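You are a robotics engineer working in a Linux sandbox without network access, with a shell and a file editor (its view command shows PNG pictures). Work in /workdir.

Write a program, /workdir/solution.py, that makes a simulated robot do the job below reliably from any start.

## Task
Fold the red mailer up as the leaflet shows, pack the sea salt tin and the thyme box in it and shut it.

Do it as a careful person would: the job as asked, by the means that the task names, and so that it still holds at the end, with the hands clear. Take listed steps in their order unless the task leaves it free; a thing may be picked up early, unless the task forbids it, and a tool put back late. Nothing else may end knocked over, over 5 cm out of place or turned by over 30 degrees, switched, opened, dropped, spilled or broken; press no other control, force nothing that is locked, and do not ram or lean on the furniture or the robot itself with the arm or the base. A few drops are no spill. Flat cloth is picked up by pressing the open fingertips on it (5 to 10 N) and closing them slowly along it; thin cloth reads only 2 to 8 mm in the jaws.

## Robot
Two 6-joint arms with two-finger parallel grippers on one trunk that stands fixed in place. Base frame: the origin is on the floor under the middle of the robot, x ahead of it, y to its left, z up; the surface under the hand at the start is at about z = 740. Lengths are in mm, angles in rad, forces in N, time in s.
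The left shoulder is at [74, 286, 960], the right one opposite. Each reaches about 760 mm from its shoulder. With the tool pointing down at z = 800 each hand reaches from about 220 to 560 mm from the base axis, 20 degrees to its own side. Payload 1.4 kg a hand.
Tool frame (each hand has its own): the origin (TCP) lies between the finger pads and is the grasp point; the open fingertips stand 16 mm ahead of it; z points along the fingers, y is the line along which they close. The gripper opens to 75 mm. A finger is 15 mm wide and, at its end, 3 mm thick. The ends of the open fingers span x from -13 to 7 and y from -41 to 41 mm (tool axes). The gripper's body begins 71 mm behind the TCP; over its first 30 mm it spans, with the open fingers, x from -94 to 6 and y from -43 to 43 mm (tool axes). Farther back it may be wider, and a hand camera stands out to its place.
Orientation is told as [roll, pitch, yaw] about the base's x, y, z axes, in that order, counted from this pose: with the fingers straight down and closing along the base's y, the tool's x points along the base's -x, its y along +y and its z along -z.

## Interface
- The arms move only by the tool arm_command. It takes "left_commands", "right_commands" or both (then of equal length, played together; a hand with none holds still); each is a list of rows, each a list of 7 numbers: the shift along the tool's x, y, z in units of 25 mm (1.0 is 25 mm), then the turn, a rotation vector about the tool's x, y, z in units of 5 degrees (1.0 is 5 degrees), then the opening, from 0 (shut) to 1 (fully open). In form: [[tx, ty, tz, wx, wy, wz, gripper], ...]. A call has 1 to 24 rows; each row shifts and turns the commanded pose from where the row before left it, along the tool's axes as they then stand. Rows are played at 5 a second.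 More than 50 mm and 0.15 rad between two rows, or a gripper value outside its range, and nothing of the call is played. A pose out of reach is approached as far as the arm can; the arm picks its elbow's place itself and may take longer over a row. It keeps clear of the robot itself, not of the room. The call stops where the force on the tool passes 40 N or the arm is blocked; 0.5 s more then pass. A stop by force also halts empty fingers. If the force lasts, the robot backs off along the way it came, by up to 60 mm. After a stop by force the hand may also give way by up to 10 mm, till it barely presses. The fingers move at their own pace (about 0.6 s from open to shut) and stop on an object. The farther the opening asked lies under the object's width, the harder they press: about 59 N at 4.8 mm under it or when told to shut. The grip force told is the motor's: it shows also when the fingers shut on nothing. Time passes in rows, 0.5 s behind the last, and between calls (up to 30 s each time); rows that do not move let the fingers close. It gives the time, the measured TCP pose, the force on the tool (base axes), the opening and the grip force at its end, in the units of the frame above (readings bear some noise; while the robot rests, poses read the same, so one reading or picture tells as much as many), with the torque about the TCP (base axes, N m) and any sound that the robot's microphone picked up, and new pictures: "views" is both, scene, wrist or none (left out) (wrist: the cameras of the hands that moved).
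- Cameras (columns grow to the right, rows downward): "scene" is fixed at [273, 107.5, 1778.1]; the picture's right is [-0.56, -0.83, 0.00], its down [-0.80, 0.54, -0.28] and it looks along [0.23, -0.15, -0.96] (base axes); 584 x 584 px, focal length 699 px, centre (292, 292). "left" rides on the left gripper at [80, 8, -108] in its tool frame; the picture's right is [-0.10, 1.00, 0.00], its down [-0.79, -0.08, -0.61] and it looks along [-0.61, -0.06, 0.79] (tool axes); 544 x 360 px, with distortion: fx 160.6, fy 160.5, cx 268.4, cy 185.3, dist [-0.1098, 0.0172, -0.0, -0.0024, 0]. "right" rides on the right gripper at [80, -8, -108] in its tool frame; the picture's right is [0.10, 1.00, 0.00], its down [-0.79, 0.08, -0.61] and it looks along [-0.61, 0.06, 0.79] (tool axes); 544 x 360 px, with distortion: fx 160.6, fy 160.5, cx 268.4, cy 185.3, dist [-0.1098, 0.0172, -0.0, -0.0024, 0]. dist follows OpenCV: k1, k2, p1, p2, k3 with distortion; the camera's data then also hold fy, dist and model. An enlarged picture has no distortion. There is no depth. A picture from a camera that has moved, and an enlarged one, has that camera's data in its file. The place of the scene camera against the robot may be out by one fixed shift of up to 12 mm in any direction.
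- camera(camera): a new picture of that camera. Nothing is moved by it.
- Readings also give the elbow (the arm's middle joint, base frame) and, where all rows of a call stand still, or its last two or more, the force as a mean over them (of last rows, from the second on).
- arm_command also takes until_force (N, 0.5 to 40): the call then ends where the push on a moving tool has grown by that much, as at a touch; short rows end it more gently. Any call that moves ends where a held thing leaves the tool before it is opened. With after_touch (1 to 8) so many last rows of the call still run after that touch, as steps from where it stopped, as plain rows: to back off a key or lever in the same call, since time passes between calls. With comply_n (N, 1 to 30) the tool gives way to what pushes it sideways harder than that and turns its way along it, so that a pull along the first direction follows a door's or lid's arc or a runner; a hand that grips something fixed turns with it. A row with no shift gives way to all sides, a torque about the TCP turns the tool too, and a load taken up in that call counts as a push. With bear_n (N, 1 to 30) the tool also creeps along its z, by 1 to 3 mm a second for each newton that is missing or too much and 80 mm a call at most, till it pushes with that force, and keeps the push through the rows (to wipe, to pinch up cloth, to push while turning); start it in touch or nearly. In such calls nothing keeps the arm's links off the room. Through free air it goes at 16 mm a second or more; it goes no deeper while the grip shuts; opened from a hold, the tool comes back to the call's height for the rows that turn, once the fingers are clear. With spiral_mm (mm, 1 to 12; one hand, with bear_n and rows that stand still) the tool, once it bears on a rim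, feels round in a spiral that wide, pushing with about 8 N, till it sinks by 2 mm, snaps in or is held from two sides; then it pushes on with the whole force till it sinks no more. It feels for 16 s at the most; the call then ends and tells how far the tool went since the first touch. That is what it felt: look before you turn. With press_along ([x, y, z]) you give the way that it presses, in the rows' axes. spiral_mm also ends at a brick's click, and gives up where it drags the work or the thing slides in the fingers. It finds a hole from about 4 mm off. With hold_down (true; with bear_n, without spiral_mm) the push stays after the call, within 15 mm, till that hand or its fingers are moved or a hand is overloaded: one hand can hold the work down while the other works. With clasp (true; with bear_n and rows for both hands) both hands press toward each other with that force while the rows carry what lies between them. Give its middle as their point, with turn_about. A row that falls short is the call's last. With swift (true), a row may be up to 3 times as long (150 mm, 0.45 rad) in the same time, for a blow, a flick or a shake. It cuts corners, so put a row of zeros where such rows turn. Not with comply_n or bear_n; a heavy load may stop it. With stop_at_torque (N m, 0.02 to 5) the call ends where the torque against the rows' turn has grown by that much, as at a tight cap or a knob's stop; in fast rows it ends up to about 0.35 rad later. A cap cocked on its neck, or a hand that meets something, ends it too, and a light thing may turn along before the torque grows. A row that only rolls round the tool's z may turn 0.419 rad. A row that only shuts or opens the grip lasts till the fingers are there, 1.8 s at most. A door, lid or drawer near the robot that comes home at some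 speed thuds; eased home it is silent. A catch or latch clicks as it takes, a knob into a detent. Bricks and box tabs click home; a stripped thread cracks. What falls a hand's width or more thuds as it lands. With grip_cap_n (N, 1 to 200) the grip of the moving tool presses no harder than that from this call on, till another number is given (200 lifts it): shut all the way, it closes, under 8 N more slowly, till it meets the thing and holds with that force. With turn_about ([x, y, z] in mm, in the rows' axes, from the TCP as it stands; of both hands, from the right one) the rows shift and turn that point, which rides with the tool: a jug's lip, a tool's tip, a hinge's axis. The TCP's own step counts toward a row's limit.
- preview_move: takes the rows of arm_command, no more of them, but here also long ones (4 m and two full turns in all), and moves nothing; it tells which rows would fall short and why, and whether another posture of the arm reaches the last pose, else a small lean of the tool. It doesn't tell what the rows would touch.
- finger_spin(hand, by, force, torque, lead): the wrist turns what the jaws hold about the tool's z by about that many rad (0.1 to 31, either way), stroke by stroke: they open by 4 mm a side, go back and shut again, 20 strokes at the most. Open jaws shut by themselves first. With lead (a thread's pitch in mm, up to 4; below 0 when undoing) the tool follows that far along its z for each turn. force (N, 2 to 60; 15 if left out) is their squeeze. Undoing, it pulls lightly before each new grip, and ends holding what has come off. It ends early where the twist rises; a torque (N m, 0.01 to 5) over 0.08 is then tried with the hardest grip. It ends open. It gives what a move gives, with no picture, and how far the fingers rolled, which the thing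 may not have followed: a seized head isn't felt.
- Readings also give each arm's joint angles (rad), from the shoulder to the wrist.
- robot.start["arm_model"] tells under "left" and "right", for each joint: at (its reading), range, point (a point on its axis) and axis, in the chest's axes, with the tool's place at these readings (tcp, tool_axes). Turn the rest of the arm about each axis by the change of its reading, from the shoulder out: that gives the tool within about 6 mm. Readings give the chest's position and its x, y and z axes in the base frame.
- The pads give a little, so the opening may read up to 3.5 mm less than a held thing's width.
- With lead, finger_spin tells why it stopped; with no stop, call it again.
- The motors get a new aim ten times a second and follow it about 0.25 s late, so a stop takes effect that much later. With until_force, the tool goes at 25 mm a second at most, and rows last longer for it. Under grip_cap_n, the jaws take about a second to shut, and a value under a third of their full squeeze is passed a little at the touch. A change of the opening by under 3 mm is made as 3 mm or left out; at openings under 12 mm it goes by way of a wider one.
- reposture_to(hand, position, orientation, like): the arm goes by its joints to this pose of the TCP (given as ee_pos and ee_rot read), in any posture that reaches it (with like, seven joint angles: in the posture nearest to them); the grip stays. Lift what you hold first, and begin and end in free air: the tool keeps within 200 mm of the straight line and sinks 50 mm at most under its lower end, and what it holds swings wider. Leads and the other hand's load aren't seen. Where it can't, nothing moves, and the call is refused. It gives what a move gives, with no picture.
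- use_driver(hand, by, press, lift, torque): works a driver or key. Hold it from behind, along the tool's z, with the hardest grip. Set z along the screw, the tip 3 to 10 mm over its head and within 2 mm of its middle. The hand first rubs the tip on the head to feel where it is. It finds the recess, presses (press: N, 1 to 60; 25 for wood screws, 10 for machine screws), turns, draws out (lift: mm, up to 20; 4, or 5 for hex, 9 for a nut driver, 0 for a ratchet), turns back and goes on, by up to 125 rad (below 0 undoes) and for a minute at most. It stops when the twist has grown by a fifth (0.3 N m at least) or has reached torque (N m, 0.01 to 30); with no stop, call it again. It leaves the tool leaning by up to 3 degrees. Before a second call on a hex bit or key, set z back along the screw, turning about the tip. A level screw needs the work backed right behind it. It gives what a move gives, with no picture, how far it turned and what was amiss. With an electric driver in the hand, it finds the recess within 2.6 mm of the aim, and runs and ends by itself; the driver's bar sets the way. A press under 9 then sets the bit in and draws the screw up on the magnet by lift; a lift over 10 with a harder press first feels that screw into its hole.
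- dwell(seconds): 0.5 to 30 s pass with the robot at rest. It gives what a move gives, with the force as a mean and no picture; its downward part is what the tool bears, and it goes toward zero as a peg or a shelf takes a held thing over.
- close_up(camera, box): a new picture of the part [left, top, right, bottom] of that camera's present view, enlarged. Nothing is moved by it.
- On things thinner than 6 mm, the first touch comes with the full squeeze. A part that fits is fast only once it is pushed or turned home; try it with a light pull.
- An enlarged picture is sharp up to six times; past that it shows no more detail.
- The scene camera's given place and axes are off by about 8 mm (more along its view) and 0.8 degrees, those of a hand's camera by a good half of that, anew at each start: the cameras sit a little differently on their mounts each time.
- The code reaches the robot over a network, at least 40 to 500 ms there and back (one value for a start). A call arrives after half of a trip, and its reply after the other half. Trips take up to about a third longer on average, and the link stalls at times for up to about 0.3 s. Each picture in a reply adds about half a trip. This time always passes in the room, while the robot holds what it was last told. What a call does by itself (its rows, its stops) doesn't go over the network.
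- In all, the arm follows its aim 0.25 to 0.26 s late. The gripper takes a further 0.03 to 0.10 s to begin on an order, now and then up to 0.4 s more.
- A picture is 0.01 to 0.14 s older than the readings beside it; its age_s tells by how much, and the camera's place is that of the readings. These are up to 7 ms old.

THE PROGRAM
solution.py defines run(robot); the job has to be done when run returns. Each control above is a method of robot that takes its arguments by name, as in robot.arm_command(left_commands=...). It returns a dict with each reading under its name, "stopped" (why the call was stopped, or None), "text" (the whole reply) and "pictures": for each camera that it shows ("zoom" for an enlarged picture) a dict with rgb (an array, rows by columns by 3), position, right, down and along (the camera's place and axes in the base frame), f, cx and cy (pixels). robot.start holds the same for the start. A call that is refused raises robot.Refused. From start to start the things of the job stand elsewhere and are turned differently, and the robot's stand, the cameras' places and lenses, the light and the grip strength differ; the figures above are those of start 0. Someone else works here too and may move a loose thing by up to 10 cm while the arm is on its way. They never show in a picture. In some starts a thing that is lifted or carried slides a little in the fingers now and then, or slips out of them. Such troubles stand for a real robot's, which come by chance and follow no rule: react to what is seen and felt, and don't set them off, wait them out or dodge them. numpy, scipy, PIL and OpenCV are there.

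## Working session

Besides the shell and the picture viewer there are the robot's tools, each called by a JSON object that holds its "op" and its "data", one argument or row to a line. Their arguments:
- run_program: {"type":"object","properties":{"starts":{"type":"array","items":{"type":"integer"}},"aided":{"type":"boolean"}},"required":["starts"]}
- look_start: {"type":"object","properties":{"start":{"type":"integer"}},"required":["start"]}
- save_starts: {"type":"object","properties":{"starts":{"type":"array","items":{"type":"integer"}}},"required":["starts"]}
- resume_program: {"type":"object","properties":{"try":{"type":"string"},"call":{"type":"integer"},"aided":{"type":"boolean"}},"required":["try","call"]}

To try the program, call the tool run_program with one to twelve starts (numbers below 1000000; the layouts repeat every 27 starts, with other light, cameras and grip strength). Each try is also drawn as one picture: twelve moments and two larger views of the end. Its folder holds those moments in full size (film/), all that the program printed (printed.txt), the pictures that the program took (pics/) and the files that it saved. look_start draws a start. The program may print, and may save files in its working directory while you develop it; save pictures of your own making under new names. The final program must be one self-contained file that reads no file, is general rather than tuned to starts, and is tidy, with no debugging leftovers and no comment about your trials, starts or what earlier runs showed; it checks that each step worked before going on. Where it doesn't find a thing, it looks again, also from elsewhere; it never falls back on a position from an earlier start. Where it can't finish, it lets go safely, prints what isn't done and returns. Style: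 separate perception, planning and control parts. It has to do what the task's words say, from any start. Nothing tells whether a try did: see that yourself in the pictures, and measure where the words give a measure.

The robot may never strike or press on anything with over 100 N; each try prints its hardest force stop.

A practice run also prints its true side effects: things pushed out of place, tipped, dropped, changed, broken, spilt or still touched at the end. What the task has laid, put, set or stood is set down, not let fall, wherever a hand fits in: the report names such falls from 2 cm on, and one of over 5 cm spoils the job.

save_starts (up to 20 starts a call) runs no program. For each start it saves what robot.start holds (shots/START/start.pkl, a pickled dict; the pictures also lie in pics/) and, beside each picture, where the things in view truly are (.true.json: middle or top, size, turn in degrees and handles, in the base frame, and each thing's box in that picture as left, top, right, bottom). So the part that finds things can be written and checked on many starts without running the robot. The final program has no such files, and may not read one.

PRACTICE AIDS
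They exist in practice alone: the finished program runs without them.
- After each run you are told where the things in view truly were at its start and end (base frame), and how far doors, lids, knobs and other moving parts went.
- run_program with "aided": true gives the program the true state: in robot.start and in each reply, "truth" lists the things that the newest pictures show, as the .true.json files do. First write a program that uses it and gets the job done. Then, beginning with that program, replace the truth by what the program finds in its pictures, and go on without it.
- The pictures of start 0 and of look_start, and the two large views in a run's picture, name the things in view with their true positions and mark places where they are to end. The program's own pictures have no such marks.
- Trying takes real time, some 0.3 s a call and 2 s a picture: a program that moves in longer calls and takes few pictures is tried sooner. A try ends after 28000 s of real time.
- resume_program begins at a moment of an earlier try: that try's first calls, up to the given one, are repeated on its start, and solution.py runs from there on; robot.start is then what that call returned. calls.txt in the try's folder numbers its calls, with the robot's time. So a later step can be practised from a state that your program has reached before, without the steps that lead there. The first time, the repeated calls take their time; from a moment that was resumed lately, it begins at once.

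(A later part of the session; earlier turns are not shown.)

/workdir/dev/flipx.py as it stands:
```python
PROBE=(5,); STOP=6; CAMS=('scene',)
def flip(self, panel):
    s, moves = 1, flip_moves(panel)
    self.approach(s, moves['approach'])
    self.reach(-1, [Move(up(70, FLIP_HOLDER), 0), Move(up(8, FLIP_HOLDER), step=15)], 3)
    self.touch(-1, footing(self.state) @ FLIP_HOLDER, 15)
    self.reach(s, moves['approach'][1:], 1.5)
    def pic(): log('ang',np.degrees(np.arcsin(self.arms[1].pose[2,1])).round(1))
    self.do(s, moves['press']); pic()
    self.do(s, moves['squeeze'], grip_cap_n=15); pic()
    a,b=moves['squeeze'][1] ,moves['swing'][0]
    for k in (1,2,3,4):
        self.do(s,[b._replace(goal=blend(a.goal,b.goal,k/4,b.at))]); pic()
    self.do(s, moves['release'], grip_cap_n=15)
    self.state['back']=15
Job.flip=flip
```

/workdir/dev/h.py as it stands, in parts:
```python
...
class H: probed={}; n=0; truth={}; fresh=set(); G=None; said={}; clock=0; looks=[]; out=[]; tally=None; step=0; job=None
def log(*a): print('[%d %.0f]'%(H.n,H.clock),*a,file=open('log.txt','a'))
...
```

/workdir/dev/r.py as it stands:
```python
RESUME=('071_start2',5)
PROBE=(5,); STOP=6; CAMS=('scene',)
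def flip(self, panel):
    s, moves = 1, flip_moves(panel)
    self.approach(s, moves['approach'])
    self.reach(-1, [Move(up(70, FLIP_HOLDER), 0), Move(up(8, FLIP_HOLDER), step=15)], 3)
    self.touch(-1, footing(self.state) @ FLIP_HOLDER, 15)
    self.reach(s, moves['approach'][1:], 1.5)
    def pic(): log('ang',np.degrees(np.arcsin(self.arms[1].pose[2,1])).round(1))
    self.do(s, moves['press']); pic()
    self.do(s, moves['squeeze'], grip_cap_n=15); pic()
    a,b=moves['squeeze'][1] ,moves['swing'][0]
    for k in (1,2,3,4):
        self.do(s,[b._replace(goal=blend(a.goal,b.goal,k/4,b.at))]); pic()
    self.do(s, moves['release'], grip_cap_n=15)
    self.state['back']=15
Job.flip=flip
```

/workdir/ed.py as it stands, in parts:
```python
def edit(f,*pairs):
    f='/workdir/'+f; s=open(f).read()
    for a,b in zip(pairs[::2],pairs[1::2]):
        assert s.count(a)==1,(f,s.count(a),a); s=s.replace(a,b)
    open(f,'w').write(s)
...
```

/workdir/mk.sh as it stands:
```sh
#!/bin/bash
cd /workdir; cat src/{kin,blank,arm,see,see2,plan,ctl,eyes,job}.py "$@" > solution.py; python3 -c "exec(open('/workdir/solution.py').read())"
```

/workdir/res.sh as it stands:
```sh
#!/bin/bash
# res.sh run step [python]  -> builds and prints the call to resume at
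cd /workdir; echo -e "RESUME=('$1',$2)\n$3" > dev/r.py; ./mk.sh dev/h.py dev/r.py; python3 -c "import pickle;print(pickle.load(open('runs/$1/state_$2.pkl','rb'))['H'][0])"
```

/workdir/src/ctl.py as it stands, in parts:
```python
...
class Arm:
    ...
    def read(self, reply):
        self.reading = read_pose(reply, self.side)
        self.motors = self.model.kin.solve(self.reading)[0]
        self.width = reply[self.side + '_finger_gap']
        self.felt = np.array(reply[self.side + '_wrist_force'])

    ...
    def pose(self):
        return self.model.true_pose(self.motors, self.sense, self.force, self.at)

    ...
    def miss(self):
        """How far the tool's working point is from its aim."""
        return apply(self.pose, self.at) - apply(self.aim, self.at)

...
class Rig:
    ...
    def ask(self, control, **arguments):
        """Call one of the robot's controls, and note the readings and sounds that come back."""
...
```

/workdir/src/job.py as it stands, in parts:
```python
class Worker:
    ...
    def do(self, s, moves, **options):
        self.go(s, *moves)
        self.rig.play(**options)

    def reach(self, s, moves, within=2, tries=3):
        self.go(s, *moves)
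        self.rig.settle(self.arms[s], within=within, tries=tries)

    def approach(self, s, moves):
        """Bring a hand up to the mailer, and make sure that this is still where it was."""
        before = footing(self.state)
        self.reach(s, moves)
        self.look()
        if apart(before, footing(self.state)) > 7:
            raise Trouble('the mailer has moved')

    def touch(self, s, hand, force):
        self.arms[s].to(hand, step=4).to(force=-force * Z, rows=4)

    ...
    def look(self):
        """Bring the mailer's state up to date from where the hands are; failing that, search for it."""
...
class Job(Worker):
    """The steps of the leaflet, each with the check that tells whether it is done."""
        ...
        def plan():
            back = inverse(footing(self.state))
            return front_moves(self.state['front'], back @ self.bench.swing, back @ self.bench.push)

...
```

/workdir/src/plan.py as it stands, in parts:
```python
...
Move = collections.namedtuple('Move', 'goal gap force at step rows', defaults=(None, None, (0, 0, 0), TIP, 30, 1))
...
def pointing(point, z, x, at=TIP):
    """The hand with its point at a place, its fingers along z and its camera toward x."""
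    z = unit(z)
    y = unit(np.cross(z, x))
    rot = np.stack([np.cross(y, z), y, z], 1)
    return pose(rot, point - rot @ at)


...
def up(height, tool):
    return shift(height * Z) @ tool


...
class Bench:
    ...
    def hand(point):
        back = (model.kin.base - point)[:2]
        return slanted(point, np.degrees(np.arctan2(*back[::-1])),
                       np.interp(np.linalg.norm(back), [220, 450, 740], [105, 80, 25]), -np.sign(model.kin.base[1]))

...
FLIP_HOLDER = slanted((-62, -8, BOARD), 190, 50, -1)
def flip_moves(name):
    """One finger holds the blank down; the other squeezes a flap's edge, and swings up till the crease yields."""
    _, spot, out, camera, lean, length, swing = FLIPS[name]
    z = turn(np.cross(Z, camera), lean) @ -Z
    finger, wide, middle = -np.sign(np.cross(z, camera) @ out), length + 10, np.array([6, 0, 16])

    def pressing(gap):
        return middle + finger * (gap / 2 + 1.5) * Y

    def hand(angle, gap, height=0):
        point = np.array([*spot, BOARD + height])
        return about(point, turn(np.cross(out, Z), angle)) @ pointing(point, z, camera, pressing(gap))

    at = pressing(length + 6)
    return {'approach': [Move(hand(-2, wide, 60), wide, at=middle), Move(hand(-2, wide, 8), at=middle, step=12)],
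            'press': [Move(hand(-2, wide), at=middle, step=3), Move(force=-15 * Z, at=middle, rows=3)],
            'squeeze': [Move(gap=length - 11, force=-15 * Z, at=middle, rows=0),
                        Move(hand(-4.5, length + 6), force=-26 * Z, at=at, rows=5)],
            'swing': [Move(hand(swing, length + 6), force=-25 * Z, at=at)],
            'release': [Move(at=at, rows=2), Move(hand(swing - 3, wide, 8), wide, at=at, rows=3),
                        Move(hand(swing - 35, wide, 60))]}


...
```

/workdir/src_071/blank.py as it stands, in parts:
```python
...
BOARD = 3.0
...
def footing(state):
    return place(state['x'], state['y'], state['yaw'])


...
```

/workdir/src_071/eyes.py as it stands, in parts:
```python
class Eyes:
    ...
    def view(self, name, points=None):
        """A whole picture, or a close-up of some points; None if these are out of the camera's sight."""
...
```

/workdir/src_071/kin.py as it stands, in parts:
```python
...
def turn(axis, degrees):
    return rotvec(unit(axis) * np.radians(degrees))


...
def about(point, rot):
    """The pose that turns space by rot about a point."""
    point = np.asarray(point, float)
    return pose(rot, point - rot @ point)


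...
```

{"op": "resume_program", "data": {
  "try": "071_start2",
  "call": 103,
  "aided": true
}}

```text
start 2: the program ran to its end; ended at 235 s after 24 calls; force stops 0; side effects: kit box is still touched; picture: runs/074_start2/film.png
truly, at the start (base frame, mm): red mailer middle [312.0, -124.0, 741.0], turned -118.0 degrees; sea salt tin middle [503.0, 97.0, 749.0], turned -165.0 degrees; red mailer inside top [316.0, -126.0, 743.0], turned -118.0 degrees; thyme box middle [262.0, -390.0, 749.0], turned 76.0 degrees; bamboo tray middle [399.0, 430.0, 750.0], turned -90.0 degrees; red mailer right inner wall middle [223.0, -287.0, 741.0], turned to 0.0 degrees (shut 90.0, open 0.0); red mailer right wall top middle [239.0, -258.0, 741.0], turned to 0.0 degrees (shut 90.0, open 0.0); red mailer right outer wall middle [255.0, -229.0, 741.0], turned to -0.0 degrees (shut 90.0, open 0.0); red mailer right back ear middle [332.0, -258.0, 741.0], turned to 0.0 degrees (shut 90.0, open 0.0); red mailer right front ear middle [189.0, -180.0, 741.0], turned to -0.0 degrees (shut 90.0, open 0.0); red mailer right lid wing middle [409.0, -290.0, 741.0], turned to 0.0 degrees (shut 90.0, open 0.0); red mailer back wall middle [385.0, -164.0, 741.0], turned to -0.0 degrees (shut 90.0, open 0.0); red mailer front wall middle [240.0, -84.0, 741.0], turned to 0.0 degrees (shut 90.0, open 0.0); red mailer lid middle [457.0, -202.0, 741.0], turned to -0.0 degrees (shut 90.0, open 0.0); red mailer tuck flap middle [525.0, -239.0, 741.0], turned to -0.0 degrees (shut 90.0, open 0.0); red mailer left back ear middle [435.0, -68.0, 741.0], turned to 0.0 degrees (shut 90.0, open 0.0)
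truly, at the end (base frame, mm): red mailer middle [391.0, -61.0, 741.0], turned -113.0 degrees; sea salt tin middle [535.0, 199.0, 749.0], turned 167.0 degrees; red mailer inside top [395.0, -62.0, 743.0], turned -113.0 degrees; thyme box middle [262.0, -390.0, 749.0], turned 76.0 degrees; red mailer left outer wall middle [438.0, 49.0, 742.0], turned to 0.3 degrees (shut 90.0, open 0.0); red mailer left front ear middle [360.0, 70.0, 752.0], turned to 0.0 degrees (shut 90.0, open 0.0); red mailer left wall top middle [451.0, 80.0, 742.0], turned to -0.2 degrees (shut 90.0, open 0.0); red mailer right back ear middle [424.0, -192.0, 742.0], turned to 0.1 degrees (shut 90.0, open 0.0); red mailer front wall middle [317.0, -29.0, 752.0], turned to 20.3 degrees (shut 90.0, open 0.0); red mailer left back ear middle [509.0, 6.0, 742.0], turned to 0.0 degrees (shut 90.0, open 0.0); red mailer left inner wall middle [464.0, 110.0, 742.0], turned to -0.3 degrees (shut 90.0, open 0.0); red mailer right outer wall middle [345.0, -170.0, 741.0], turned to -0.0 degrees (shut 90.0, open 0.0); red mailer back wall middle [468.0, -93.0, 741.0], turned to -0.0 degrees (shut 90.0, open 0.0); red mailer right lid wing middle [504.0, -217.0, 742.0], turned to 0.0 degrees (shut 90.0, open 0.0); red mailer right wall top middle [331.0, -201.0, 742.0], turned to 0.1 degrees (shut 90.0, open 0.0); red mailer right inner wall middle [319.0, -230.0, 753.0], turned to 21.7 degrees (shut 90.0, open 0.0)
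truly, parts that move: red mailer right inner wall turns from 90 (shut) to 0 (open) degrees: 0 at the start, 0 to 21.7 on the way, 21.7 at the end; red mailer right wall top turns from 90 (shut) to 0 (open) degrees: 0 at the start, -0.1 to 0.1 on the way, 0.1 at the end; red mailer right outer wall turns from 90 (shut) to 0 (open) degrees: -0 at the start, -0 to 0.6 on the way, -0 at the end; red mailer right back ear turns from 90 (shut) to 0 (open) degrees: 0 at the start, 0 to 0.1 on the way, 0.1 at the end; red mailer right front ear turns from 90 (shut) to 0 (open) degrees: -0 at the start, -0 to -0 on the way, 0 at the end; red mailer right lid wing turns from 90 (shut) to 0 (open) degrees: 0 at the start, 0 to 0 on the way, 0 at the end; red mailer back wall turns from 90 (shut) to 0 (open) degrees: -0 at the start, -0.1 to -0 on the way, -0 at the end; red mailer front wall turns from 90 (shut) to 0 (open) degrees: 0 at the start, 0 to 20.3 on the way, 20.3 at the end
DONE n=127
```

```bash
cd /workdir; tail -21 runs/074_start2/log.txt | cut -c10-70 | tr -s ' ' | paste - - -
```

```text
 flip:7 r m-1,2,1 g70 F-1,1,18	 P 	 ang 1.1
 flip:8 r m0,7,1 g54 F1,-7,26	 P 	 ang 2.2
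 flip:11 r m0,5,-2 g48 F-1,3,21	 P 	 ang -11.0
 flip:11 r m0,5,-4 g48 F-2,6,17	 P 	 ang -25.5
 flip:11 r m-1,2,-5 g48 F-2,7,17	 P 	 ang -38.4
 flip:11 r m-1,2,-6 g47 F-4,10,17	 P 	 ang -52.7
 flip:12 r m-4,8,6 g70 F4,-5,1	 P 	 ## DONE
```

```bash
cd /workdir; cat > /tmp/e.py <<'EOF'
exec(open('/workdir/ed.py').read())
edit('src/plan.py','''    at = pressing(length + 6)
''','''    at, pull = pressing(length + 6), -25 * Z - 5 * out
''','''            'press': [Move(hand(-2, wide), at=middle, step=3), Move(force=-15 * Z, at=middle, rows=3)],
            'squeeze': [Move(gap=length - 11, force=-15 * Z, at=middle, rows=0),
                        Move(hand(-4.5, length + 6), force=-26 * Z, at=at, rows=5)],
            'swing': [Move(hand(swing, length + 6), force=-25 * Z, at=at)],
''','''            'press': [Move(hand(-2, wide), at=middle, step=3), Move(force=-12 * Z, at=middle, rows=3),
                      Move(hand(-4.5, wide), force=-26 * Z, at=at, rows=4)],
            'squeeze': [Move(gap=length - 11, force=-26 * Z, at=at, rows=0),
                        Move(hand(-4.5, length + 6), force=pull, at=at, rows=5)],
            'swing': [Move(hand(swing, length + 6), force=pull, at=at)],
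''')
EOF
python3 /tmp/e.py; ./res.sh 071_start2 5 "$(cat dev/flipx.py)"
```

```text
103
```

{"op": "resume_program", "data": {
  "try": "071_start2",
  "call": 103,
  "aided": true
}}

```text
start 2: the program ran to its end; ended at 244 s after 32 calls; force stops 0; side effects: kit box is still touched; picture: runs/075_start2/film.png
truly, at the start (base frame, mm): red mailer middle [312.0, -124.0, 741.0], turned -118.0 degrees; sea salt tin middle [503.0, 97.0, 749.0], turned -165.0 degrees; red mailer inside top [316.0, -126.0, 743.0], turned -118.0 degrees; thyme box middle [262.0, -390.0, 749.0], turned 76.0 degrees; bamboo tray middle [399.0, 430.0, 750.0], turned -90.0 degrees; red mailer right inner wall middle [223.0, -287.0, 741.0], turned to 0.0 degrees (shut 90.0, open 0.0); red mailer right wall top middle [239.0, -258.0, 741.0], turned to 0.0 degrees (shut 90.0, open 0.0); red mailer right outer wall middle [255.0, -229.0, 741.0], turned to -0.0 degrees (shut 90.0, open 0.0); red mailer right back ear middle [332.0, -258.0, 741.0], turned to 0.0 degrees (shut 90.0, open 0.0); red mailer right front ear middle [189.0, -180.0, 741.0], turned to -0.0 degrees (shut 90.0, open 0.0); red mailer right lid wing middle [409.0, -290.0, 741.0], turned to 0.0 degrees (shut 90.0, open 0.0); red mailer back wall middle [385.0, -164.0, 741.0], turned to -0.0 degrees (shut 90.0, open 0.0); red mailer front wall middle [240.0, -84.0, 741.0], turned to 0.0 degrees (shut 90.0, open 0.0); red mailer lid middle [457.0, -202.0, 741.0], turned to -0.0 degrees (shut 90.0, open 0.0); red mailer tuck flap middle [525.0, -239.0, 741.0], turned to -0.0 degrees (shut 90.0, open 0.0); red mailer left back ear middle [435.0, -68.0, 741.0], turned to 0.0 degrees (shut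 90.0, open 0.0)
truly, at the end (base frame, mm): red mailer middle [394.0, -61.0, 741.0], turned -112.0 degrees; sea salt tin middle [535.0, 199.0, 749.0], turned 167.0 degrees; red mailer inside top [397.0, -63.0, 743.0], turned -112.0 degrees; thyme box middle [262.0, -390.0, 749.0], turned 76.0 degrees; red mailer left outer wall middle [438.0, 49.0, 742.0], turned to 0.7 degrees (shut 90.0, open 0.0); red mailer left front ear middle [360.0, 69.0, 752.0], turned to 0.0 degrees (shut 90.0, open 0.0); red mailer left wall top middle [451.0, 81.0, 742.0], turned to 0.1 degrees (shut 90.0, open 0.0); red mailer right back ear middle [429.0, -192.0, 742.0], turned to 0.7 degrees (shut 90.0, open 0.0); red mailer front wall middle [319.0, -31.0, 752.0], turned to 20.2 degrees (shut 90.0, open 0.0); red mailer left back ear middle [510.0, 8.0, 742.0], turned to 1.4 degrees (shut 90.0, open 0.0); red mailer left inner wall middle [463.0, 111.0, 743.0], turned to -0.1 degrees (shut 90.0, open 0.0); red mailer right outer wall middle [349.0, -171.0, 742.0], turned to 0.0 degrees (shut 90.0, open 0.0); red mailer back wall middle [471.0, -92.0, 742.0], turned to 0.1 degrees (shut 90.0, open 0.0); red mailer right wall top middle [336.0, -203.0, 742.0], turned to -0.0 degrees (shut 90.0, open 0.0); red mailer right lid wing middle [509.0, -215.0, 742.0], turned to -0.0 degrees (shut 90.0, open 0.0); red mailer right inner wall middle [325.0, -232.0, 752.0], turned to 21.4 degrees (shut 90.0, open 0.0)
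truly, parts that move: red mailer right inner wall turns from 90 (shut) to 0 (open) degrees: 0 at the start, 0 to 21.7 on the way, 21.4 at the end; red mailer right wall top turns from 90 (shut) to 0 (open) degrees: 0 at the start, -0.1 to 0.2 on the way, -0 at the end; red mailer right outer wall turns from 90 (shut) to 0 (open) degrees: -0 at the start, -0 to 0.6 on the way, 0 at the end; red mailer right back ear turns from 90 (shut) to 0 (open) degrees: 0 at the start, 0 to 0.8 on the way, 0.7 at the end; red mailer right front ear turns from 90 (shut) to 0 (open) degrees: -0 at the start, -0 to -0 on the way, 0 at the end; red mailer right lid wing turns from 90 (shut) to 0 (open) degrees: 0 at the start, 0 to 0 on the way, -0 at the end; red mailer back wall turns from 90 (shut) to 0 (open) degrees: -0 at the start, -0.1 to 0.3 on the way, 0.1 at the end; red mailer front wall turns from 90 (shut) to 0 (open) degrees: 0 at the start, 0 to 20.3 on the way, 20.2 at the end
DONE n=135
```

```bash
cd /workdir; tail -21 runs/075_start2/log.txt | cut -c10-70 | tr -s ' ' | paste - - -
```

```text
 flip:7 r m-2,3,2 g69 F1,-10,27	 P 	 ang 2.8
 flip:8 r m-2,6,0 g55 F0,6,23	 P 	 ang 2.4
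 flip:11 r m-2,2,-2 g48 F-2,8,22	 P 	 ang -11.1
 flip:11 r m-3,2,-3 g48 F-3,10,18	 P 	 ang -24.7
 flip:11 r m-4,-1,-4 g47 F-3,11,19	 P 	 ang -38.5
 flip:11 r m-2,-9,-9 g47 F-4,10,19	 P 	 ang -51.3
 flip:12 r m-3,8,5 g70 F4,-5,1	 P 	 ## DONE
```

```bash
cd /workdir; cat > dev/flipx.py <<'EOF'
STOP=6
def flip(self, panel):
    s=1; self.approach(s, flip_moves(panel)['approach'])
    self.reach(-1, [Move(up(70, FLIP_HOLDER), 0), Move(up(8, FLIP_HOLDER), step=15)], 3)
    self.touch(-1, footing(self.state) @ FLIP_HOLDER, 15)
    for cap,a0,v,lean,pl in SETS:
        out,camera,length=Y,X,105-v
        z = turn(np.cross(Z, camera), lean) @ -Z
        finger, wide, middle = -np.sign(np.cross(z, camera) @ out), min(75,length + 11), np.array([6, 0, 16])
        def pressing(gap): return middle + finger * (gap / 2 + 1.5) * Y
        def hand(angle, gap, height=0):
            point = np.array([101,v, BOARD + height])
            return about(point, turn(np.cross(out, Z), angle)) @ pointing(point, z, camera, pressing(gap))
        at=pressing(length+6); F=-25*Z-pl*out; a=self.arms[1]; o=[]
        def note(): r=self.rig.ask('dwell',seconds=.5); o.append('g%.0f f%.0f m%.0f a%.1f'%(a.width,r['right_finger_force'],(a.miss()@footing(self.state)[:3,:3])[1],np.degrees(np.arcsin(a.pose[2,1]))))
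        self.reach(s,[Move(hand(-2, wide, 8), wide, at=middle, step=12)],1.5); self.look(); self.reach(s,[Move(hand(-2, wide, 8), wide, at=middle, step=12)],1.5)
        self.do(s,[Move(hand(-2, wide), at=middle, step=3), Move(force=-12 * Z, at=middle, rows=3),Move(hand(a0, wide), force=F, at=at, rows=4)]); note()
        self.do(s,[Move(gap=length - 11, force=F, at=at, rows=0),Move(hand(a0, length + 6), force=F, at=at, rows=4)],grip_cap_n=cap); note()
        self.do(s,[Move(hand(15, length + 6), force=F, at=at)]); note(); self.eyes.view('scene')
        log('X',(cap,a0,v,lean,pl),' | '.join(o),'back',H.truth['red mailer back wall']['now'])
        self.do(s,[Move(at=at, rows=2), Move(hand(10, wide, 8), wide, at=at, rows=4)],grip_cap_n=15)
    self.state['back']=15
Job.flip=flip
SETS=[(10,-4,45,15,0),(10,-4,45,15,5),(10,-2,45,15,0),(12,-4,45,15,4),(15,-4,45,15,5),(15,-2,45,15,0),(10,-4,45,5,0),(15,-4,45,5,0),(10,-4,41,15,0),(8,-4,45,15,3),(10,-6,45,15,3)]
EOF
./res.sh 071_start2 5 "$(cat dev/flipx.py)"
```

```text
103
```

{"op": "resume_program", "data": {
  "try": "071_start2",
  "call": 103,
  "aided": true
}}

```text
start 2: the program ran to its end; ended at 484 s after 194 calls; force stops 0; side effects: kit box is still touched; picture: runs/076_start2/film.png
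truly, at the start (base frame, mm): red mailer middle [312.0, -124.0, 741.0], turned -118.0 degrees; sea salt tin middle [503.0, 97.0, 749.0], turned -165.0 degrees; red mailer inside top [316.0, -126.0, 743.0], turned -118.0 degrees; thyme box middle [262.0, -390.0, 749.0], turned 76.0 degrees; bamboo tray middle [399.0, 430.0, 750.0], turned -90.0 degrees; red mailer right inner wall middle [223.0, -287.0, 741.0], turned to 0.0 degrees (shut 90.0, open 0.0); red mailer right wall top middle [239.0, -258.0, 741.0], turned to 0.0 degrees (shut 90.0, open 0.0); red mailer right outer wall middle [255.0, -229.0, 741.0], turned to -0.0 degrees (shut 90.0, open 0.0); red mailer right back ear middle [332.0, -258.0, 741.0], turned to 0.0 degrees (shut 90.0, open 0.0); red mailer right front ear middle [189.0, -180.0, 741.0], turned to -0.0 degrees (shut 90.0, open 0.0); red mailer right lid wing middle [409.0, -290.0, 741.0], turned to 0.0 degrees (shut 90.0, open 0.0); red mailer back wall middle [385.0, -164.0, 741.0], turned to -0.0 degrees (shut 90.0, open 0.0); red mailer front wall middle [240.0, -84.0, 741.0], turned to 0.0 degrees (shut 90.0, open 0.0); red mailer lid middle [457.0, -202.0, 741.0], turned to -0.0 degrees (shut 90.0, open 0.0); red mailer tuck flap middle [525.0, -239.0, 741.0], turned to -0.0 degrees (shut 90.0, open 0.0); red mailer left back ear middle [435.0, -68.0, 741.0], turned to 0.0 degrees (shut 90.0, open 0.0)
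truly, at the end (base frame, mm): red mailer middle [395.0, -63.0, 741.0], turned -110.0 degrees; sea salt tin middle [535.0, 199.0, 749.0], turned 167.0 degrees; red mailer inside top [399.0, -65.0, 743.0], turned -110.0 degrees; thyme box middle [262.0, -390.0, 749.0], turned 76.0 degrees; red mailer right back ear middle [434.0, -193.0, 744.0], turned to 5.7 degrees (shut 90.0, open 0.0); red mailer left outer wall middle [436.0, 48.0, 742.0], turned to 0.3 degrees (shut 90.0, open 0.0); red mailer right outer wall middle [353.0, -175.0, 742.0], turned to 0.3 degrees (shut 90.0, open 0.0); red mailer left front ear middle [358.0, 66.0, 752.0], turned to 0.0 degrees (shut 90.0, open 0.0); red mailer left wall top middle [448.0, 80.0, 742.0], turned to -0.2 degrees (shut 90.0, open 0.0); red mailer right wall top middle [341.0, -207.0, 742.0], turned to 0.5 degrees (shut 90.0, open 0.0); red mailer front wall middle [319.0, -35.0, 752.0], turned to 20.3 degrees (shut 90.0, open 0.0); red mailer right lid wing middle [514.0, -214.0, 742.0], turned to -0.1 degrees (shut 90.0, open 0.0); red mailer left back ear middle [509.0, 9.0, 742.0], turned to 0.1 degrees (shut 90.0, open 0.0); red mailer back wall middle [473.0, -92.0, 741.0], turned to -0.0 degrees (shut 90.0, open 0.0); red mailer right inner wall middle [331.0, -236.0, 753.0], turned to 21.7 degrees (shut 90.0, open 0.0); red mailer left inner wall middle [460.0, 111.0, 742.0], turned to -0.3 degrees (shut 90.0, open 0.0)
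truly, parts that move: red mailer right inner wall turns from 90 (shut) to 0 (open) degrees: 0 at the start, 0 to 21.7 on the way, 21.7 at the end; red mailer right wall top turns from 90 (shut) to 0 (open) degrees: 0 at the start, -0.1 to 0.5 on the way, 0.5 at the end; red mailer right outer wall turns from 90 (shut) to 0 (open) degrees: -0 at the start, -0 to 0.6 on the way, 0.3 at the end; red mailer right back ear turns from 90 (shut) to 0 (open) degrees: 0 at the start, 0 to 5.7 on the way, 5.7 at the end; red mailer right front ear turns from 90 (shut) to 0 (open) degrees: -0 at the start, -0 to -0 on the way, 0 at the end; red mailer right lid wing turns from 90 (shut) to 0 (open) degrees: 0 at the start, -0.5 to 0 on the way, -0.1 at the end; red mailer back wall turns from 90 (shut) to 0 (open) degrees: -0 at the start, -0.1 to 0.8 on the way, -0 at the end; red mailer front wall turns from 90 (shut) to 0 (open) degrees: 0 at the start, 0 to 20.3 on the way, 20.3 at the end
DONE n=297
```

```bash
cd /workdir; grep -E "\] X|##" runs/076_start2/log.txt | cut -c10-130
```

```text
 X (10, -4, 45, 15, 0) g70 f0 m5 a2.2 | g56 f9 m6 a2.2 | g48 f0 m1 a-15.2 back 0.0
 X (10, -4, 45, 15, 5) g70 f0 m3 a2.2 | g57 f12 m3 a2.3 | g51 f0 m-1 a-15.6 back 0.8
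 X (10, -2, 45, 15, 0) g71 f0 m3 a1.2 | g62 f14 m2 a1.3 | g49 f0 m-4 a-14.1 back 0.4
 X (12, -4, 45, 15, 4) g71 f0 m2 a2.4 | g57 f8 m3 a2.3 | g50 f0 m-1 a-15.5 back 0.4
 X (15, -4, 45, 15, 5) g70 f0 m3 a2.5 | g55 f12 m4 a2.4 | g49 f0 m1 a-15.8 back -0.0
 X (15, -2, 45, 15, 0) g71 f0 m4 a1.0 | g61 f10 m2 a1.5 | g50 f0 m-3 a-15.2 back 0.0
 X (10, -4, 45, 5, 0) g70 f0 m2 a2.6 | g61 f8 m9 a0.9 | g49 f0 m4 a-16.3 back -0.0
 X (15, -4, 45, 5, 0) g71 f0 m5 a2.0 | g63 f15 m11 a0.5 | g48 f0 m4 a-16.0 back -0.0
 X (10, -4, 41, 15, 0) g74 f0 m3 a2.3 | g61 f10 m6 a1.8 | g55 f0 m2 a-15.7 back 0.2
 X (8, -4, 45, 15, 3) g71 f0 m3 a2.4 | g61 f6 m4 a2.2 | g51 f0 m-1 a-15.0 back 0.0
 X (10, -6, 45, 15, 3) g70 f0 m1 a4.2 | g54 f8 m8 a2.5 | g49 f0 m4 a-16.7 back -0.0
 ## DONE
```

```bash
cd /workdir && ls && wc -l src/*.py && diff -r src src_071 | head -150
```

```text
dev
dry.sh
ed.py
exp
lg.py
marks.sh
mk.sh
mont.py
off
pics
pl.py
pl.sh
res.sh
runs
shots
solution.py
src
src_065
src_069
src_071
src_old
start0
  120 src/arm.py
  101 src/blank.py
  162 src/ctl.py
   75 src/eyes.py
  610 src/job.py
  139 src/kin.py
  487 src/plan.py
  284 src/see.py
  110 src/see2.py
 2088 total
diff -r src/arm.py src_071/arm.py
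92d91
<         limits = (self.kin.range + (0.06, -0.06)).T + self.errors[self.OFFSET] / 1000
95c94
<             excess = (q - q.clip(*limits))[3:]
---
>             excess = (q - q.clip(*(self.kin.range + (0.08, -0.08)).T))[3:]
diff -r src/ctl.py src_071/ctl.py
5,7d4
< SLIP = re.compile(r'row (\d+).*left the tool')
< 
< 
77c74
<             order = self.model.order(q + self.trim, self.sense, self.force + (force - self.force) * share,
---
>             order = self.model.order(q, self.sense, self.force + (force - self.force) * share,
79c76
<             self.queue(self.model.off_the_stand(order), self.gap + (gap - self.gap) * share)
---
>             self.queue(self.model.off_the_stand(order + self.trim), self.gap + (gap - self.gap) * share)
126,129c123,130
<             if any(int(lack) > 25 for lack in re.findall(r'short by (\d+)', reply['text'])):
<                 raise Trouble('a pose was out of reach')
<             if slip := SLIP.search(reply['stopped'] or ''):
<                 self.take_up([arm for arm in self.arms.values() if arm not in busy])
---
>             stop = reply['stopped'] or ('a pose was out of reach' if 'out of reach' in reply['text'] else '')
>             slip = re.search(r'row (\d+).*left the tool', stop)
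>             if stop and not slip:
>                 for arm in busy:
>                     arm.restart()
>                 raise Trouble(stop)
>             for arm in busy if slip else ():
>                 arm.command = arm.reading
132,138d132
<     def take_up(self, idle):
<         """A stop lets both arms go slack: those that stood still push again as they did."""
<         for arm in self.arms.values():
<             arm.rows = [(mix(arm.reading, arm.command, k / 4), arm.gap) for k in range(1, 5) if arm in idle]
<             arm.command = arm.reading
<         self.play()
< 
149,152d142
<         if reply.get('stopped') and not SLIP.search(reply['stopped']):
<             for arm in self.arms.values():
<                 arm.restart()
<             raise Trouble(reply['stopped'])
diff -r src/job.py src_071/job.py
406,407c406,407
<         if self.state[flap] > 74:
<             self.limits[flap] = min(170, self.limits[flap] + min(12, (92 - self.state[flap]) / SET))
---
>         if self.state[flap] > 60:
>             self.limits[flap] = min(170, self.limits[flap] + (92 - self.state[flap]) / SET)
diff -r src/plan.py src_071/plan.py
218c218
<     finger, wide, middle = -np.sign(np.cross(z, camera) @ out), length + 10, np.array([6, 0, 16])
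---
>     finger, wide, middle = -np.sign(np.cross(z, camera) @ out), min(STROKE, length + 12), np.array([6, 0, 16])
227c227
<     at, pull = pressing(length + 6), -25 * Z - 5 * out
---
>     at = pressing(length + 6)
229,233c229,232
<             'press': [Move(hand(-2, wide), at=middle, step=3), Move(force=-12 * Z, at=middle, rows=3),
<                       Move(hand(-4.5, wide), force=-26 * Z, at=at, rows=4)],
<             'squeeze': [Move(gap=length - 11, force=-26 * Z, at=at, rows=0),
<                         Move(hand(-4.5, length + 6), force=pull, at=at, rows=5)],
<             'swing': [Move(hand(swing, length + 6), force=pull, at=at)],
---
>             'press': [Move(hand(-2, wide), at=middle, step=3), Move(force=-15 * Z, at=middle, rows=3)],
>             'squeeze': [Move(gap=length - 11, force=-15 * Z, at=middle, rows=0),
>                         Move(hand(-2, length + 6), force=-25 * Z, at=at, rows=5)],
>             'swing': [Move(hand(swing, length + 6), force=-25 * Z, at=at)],
```

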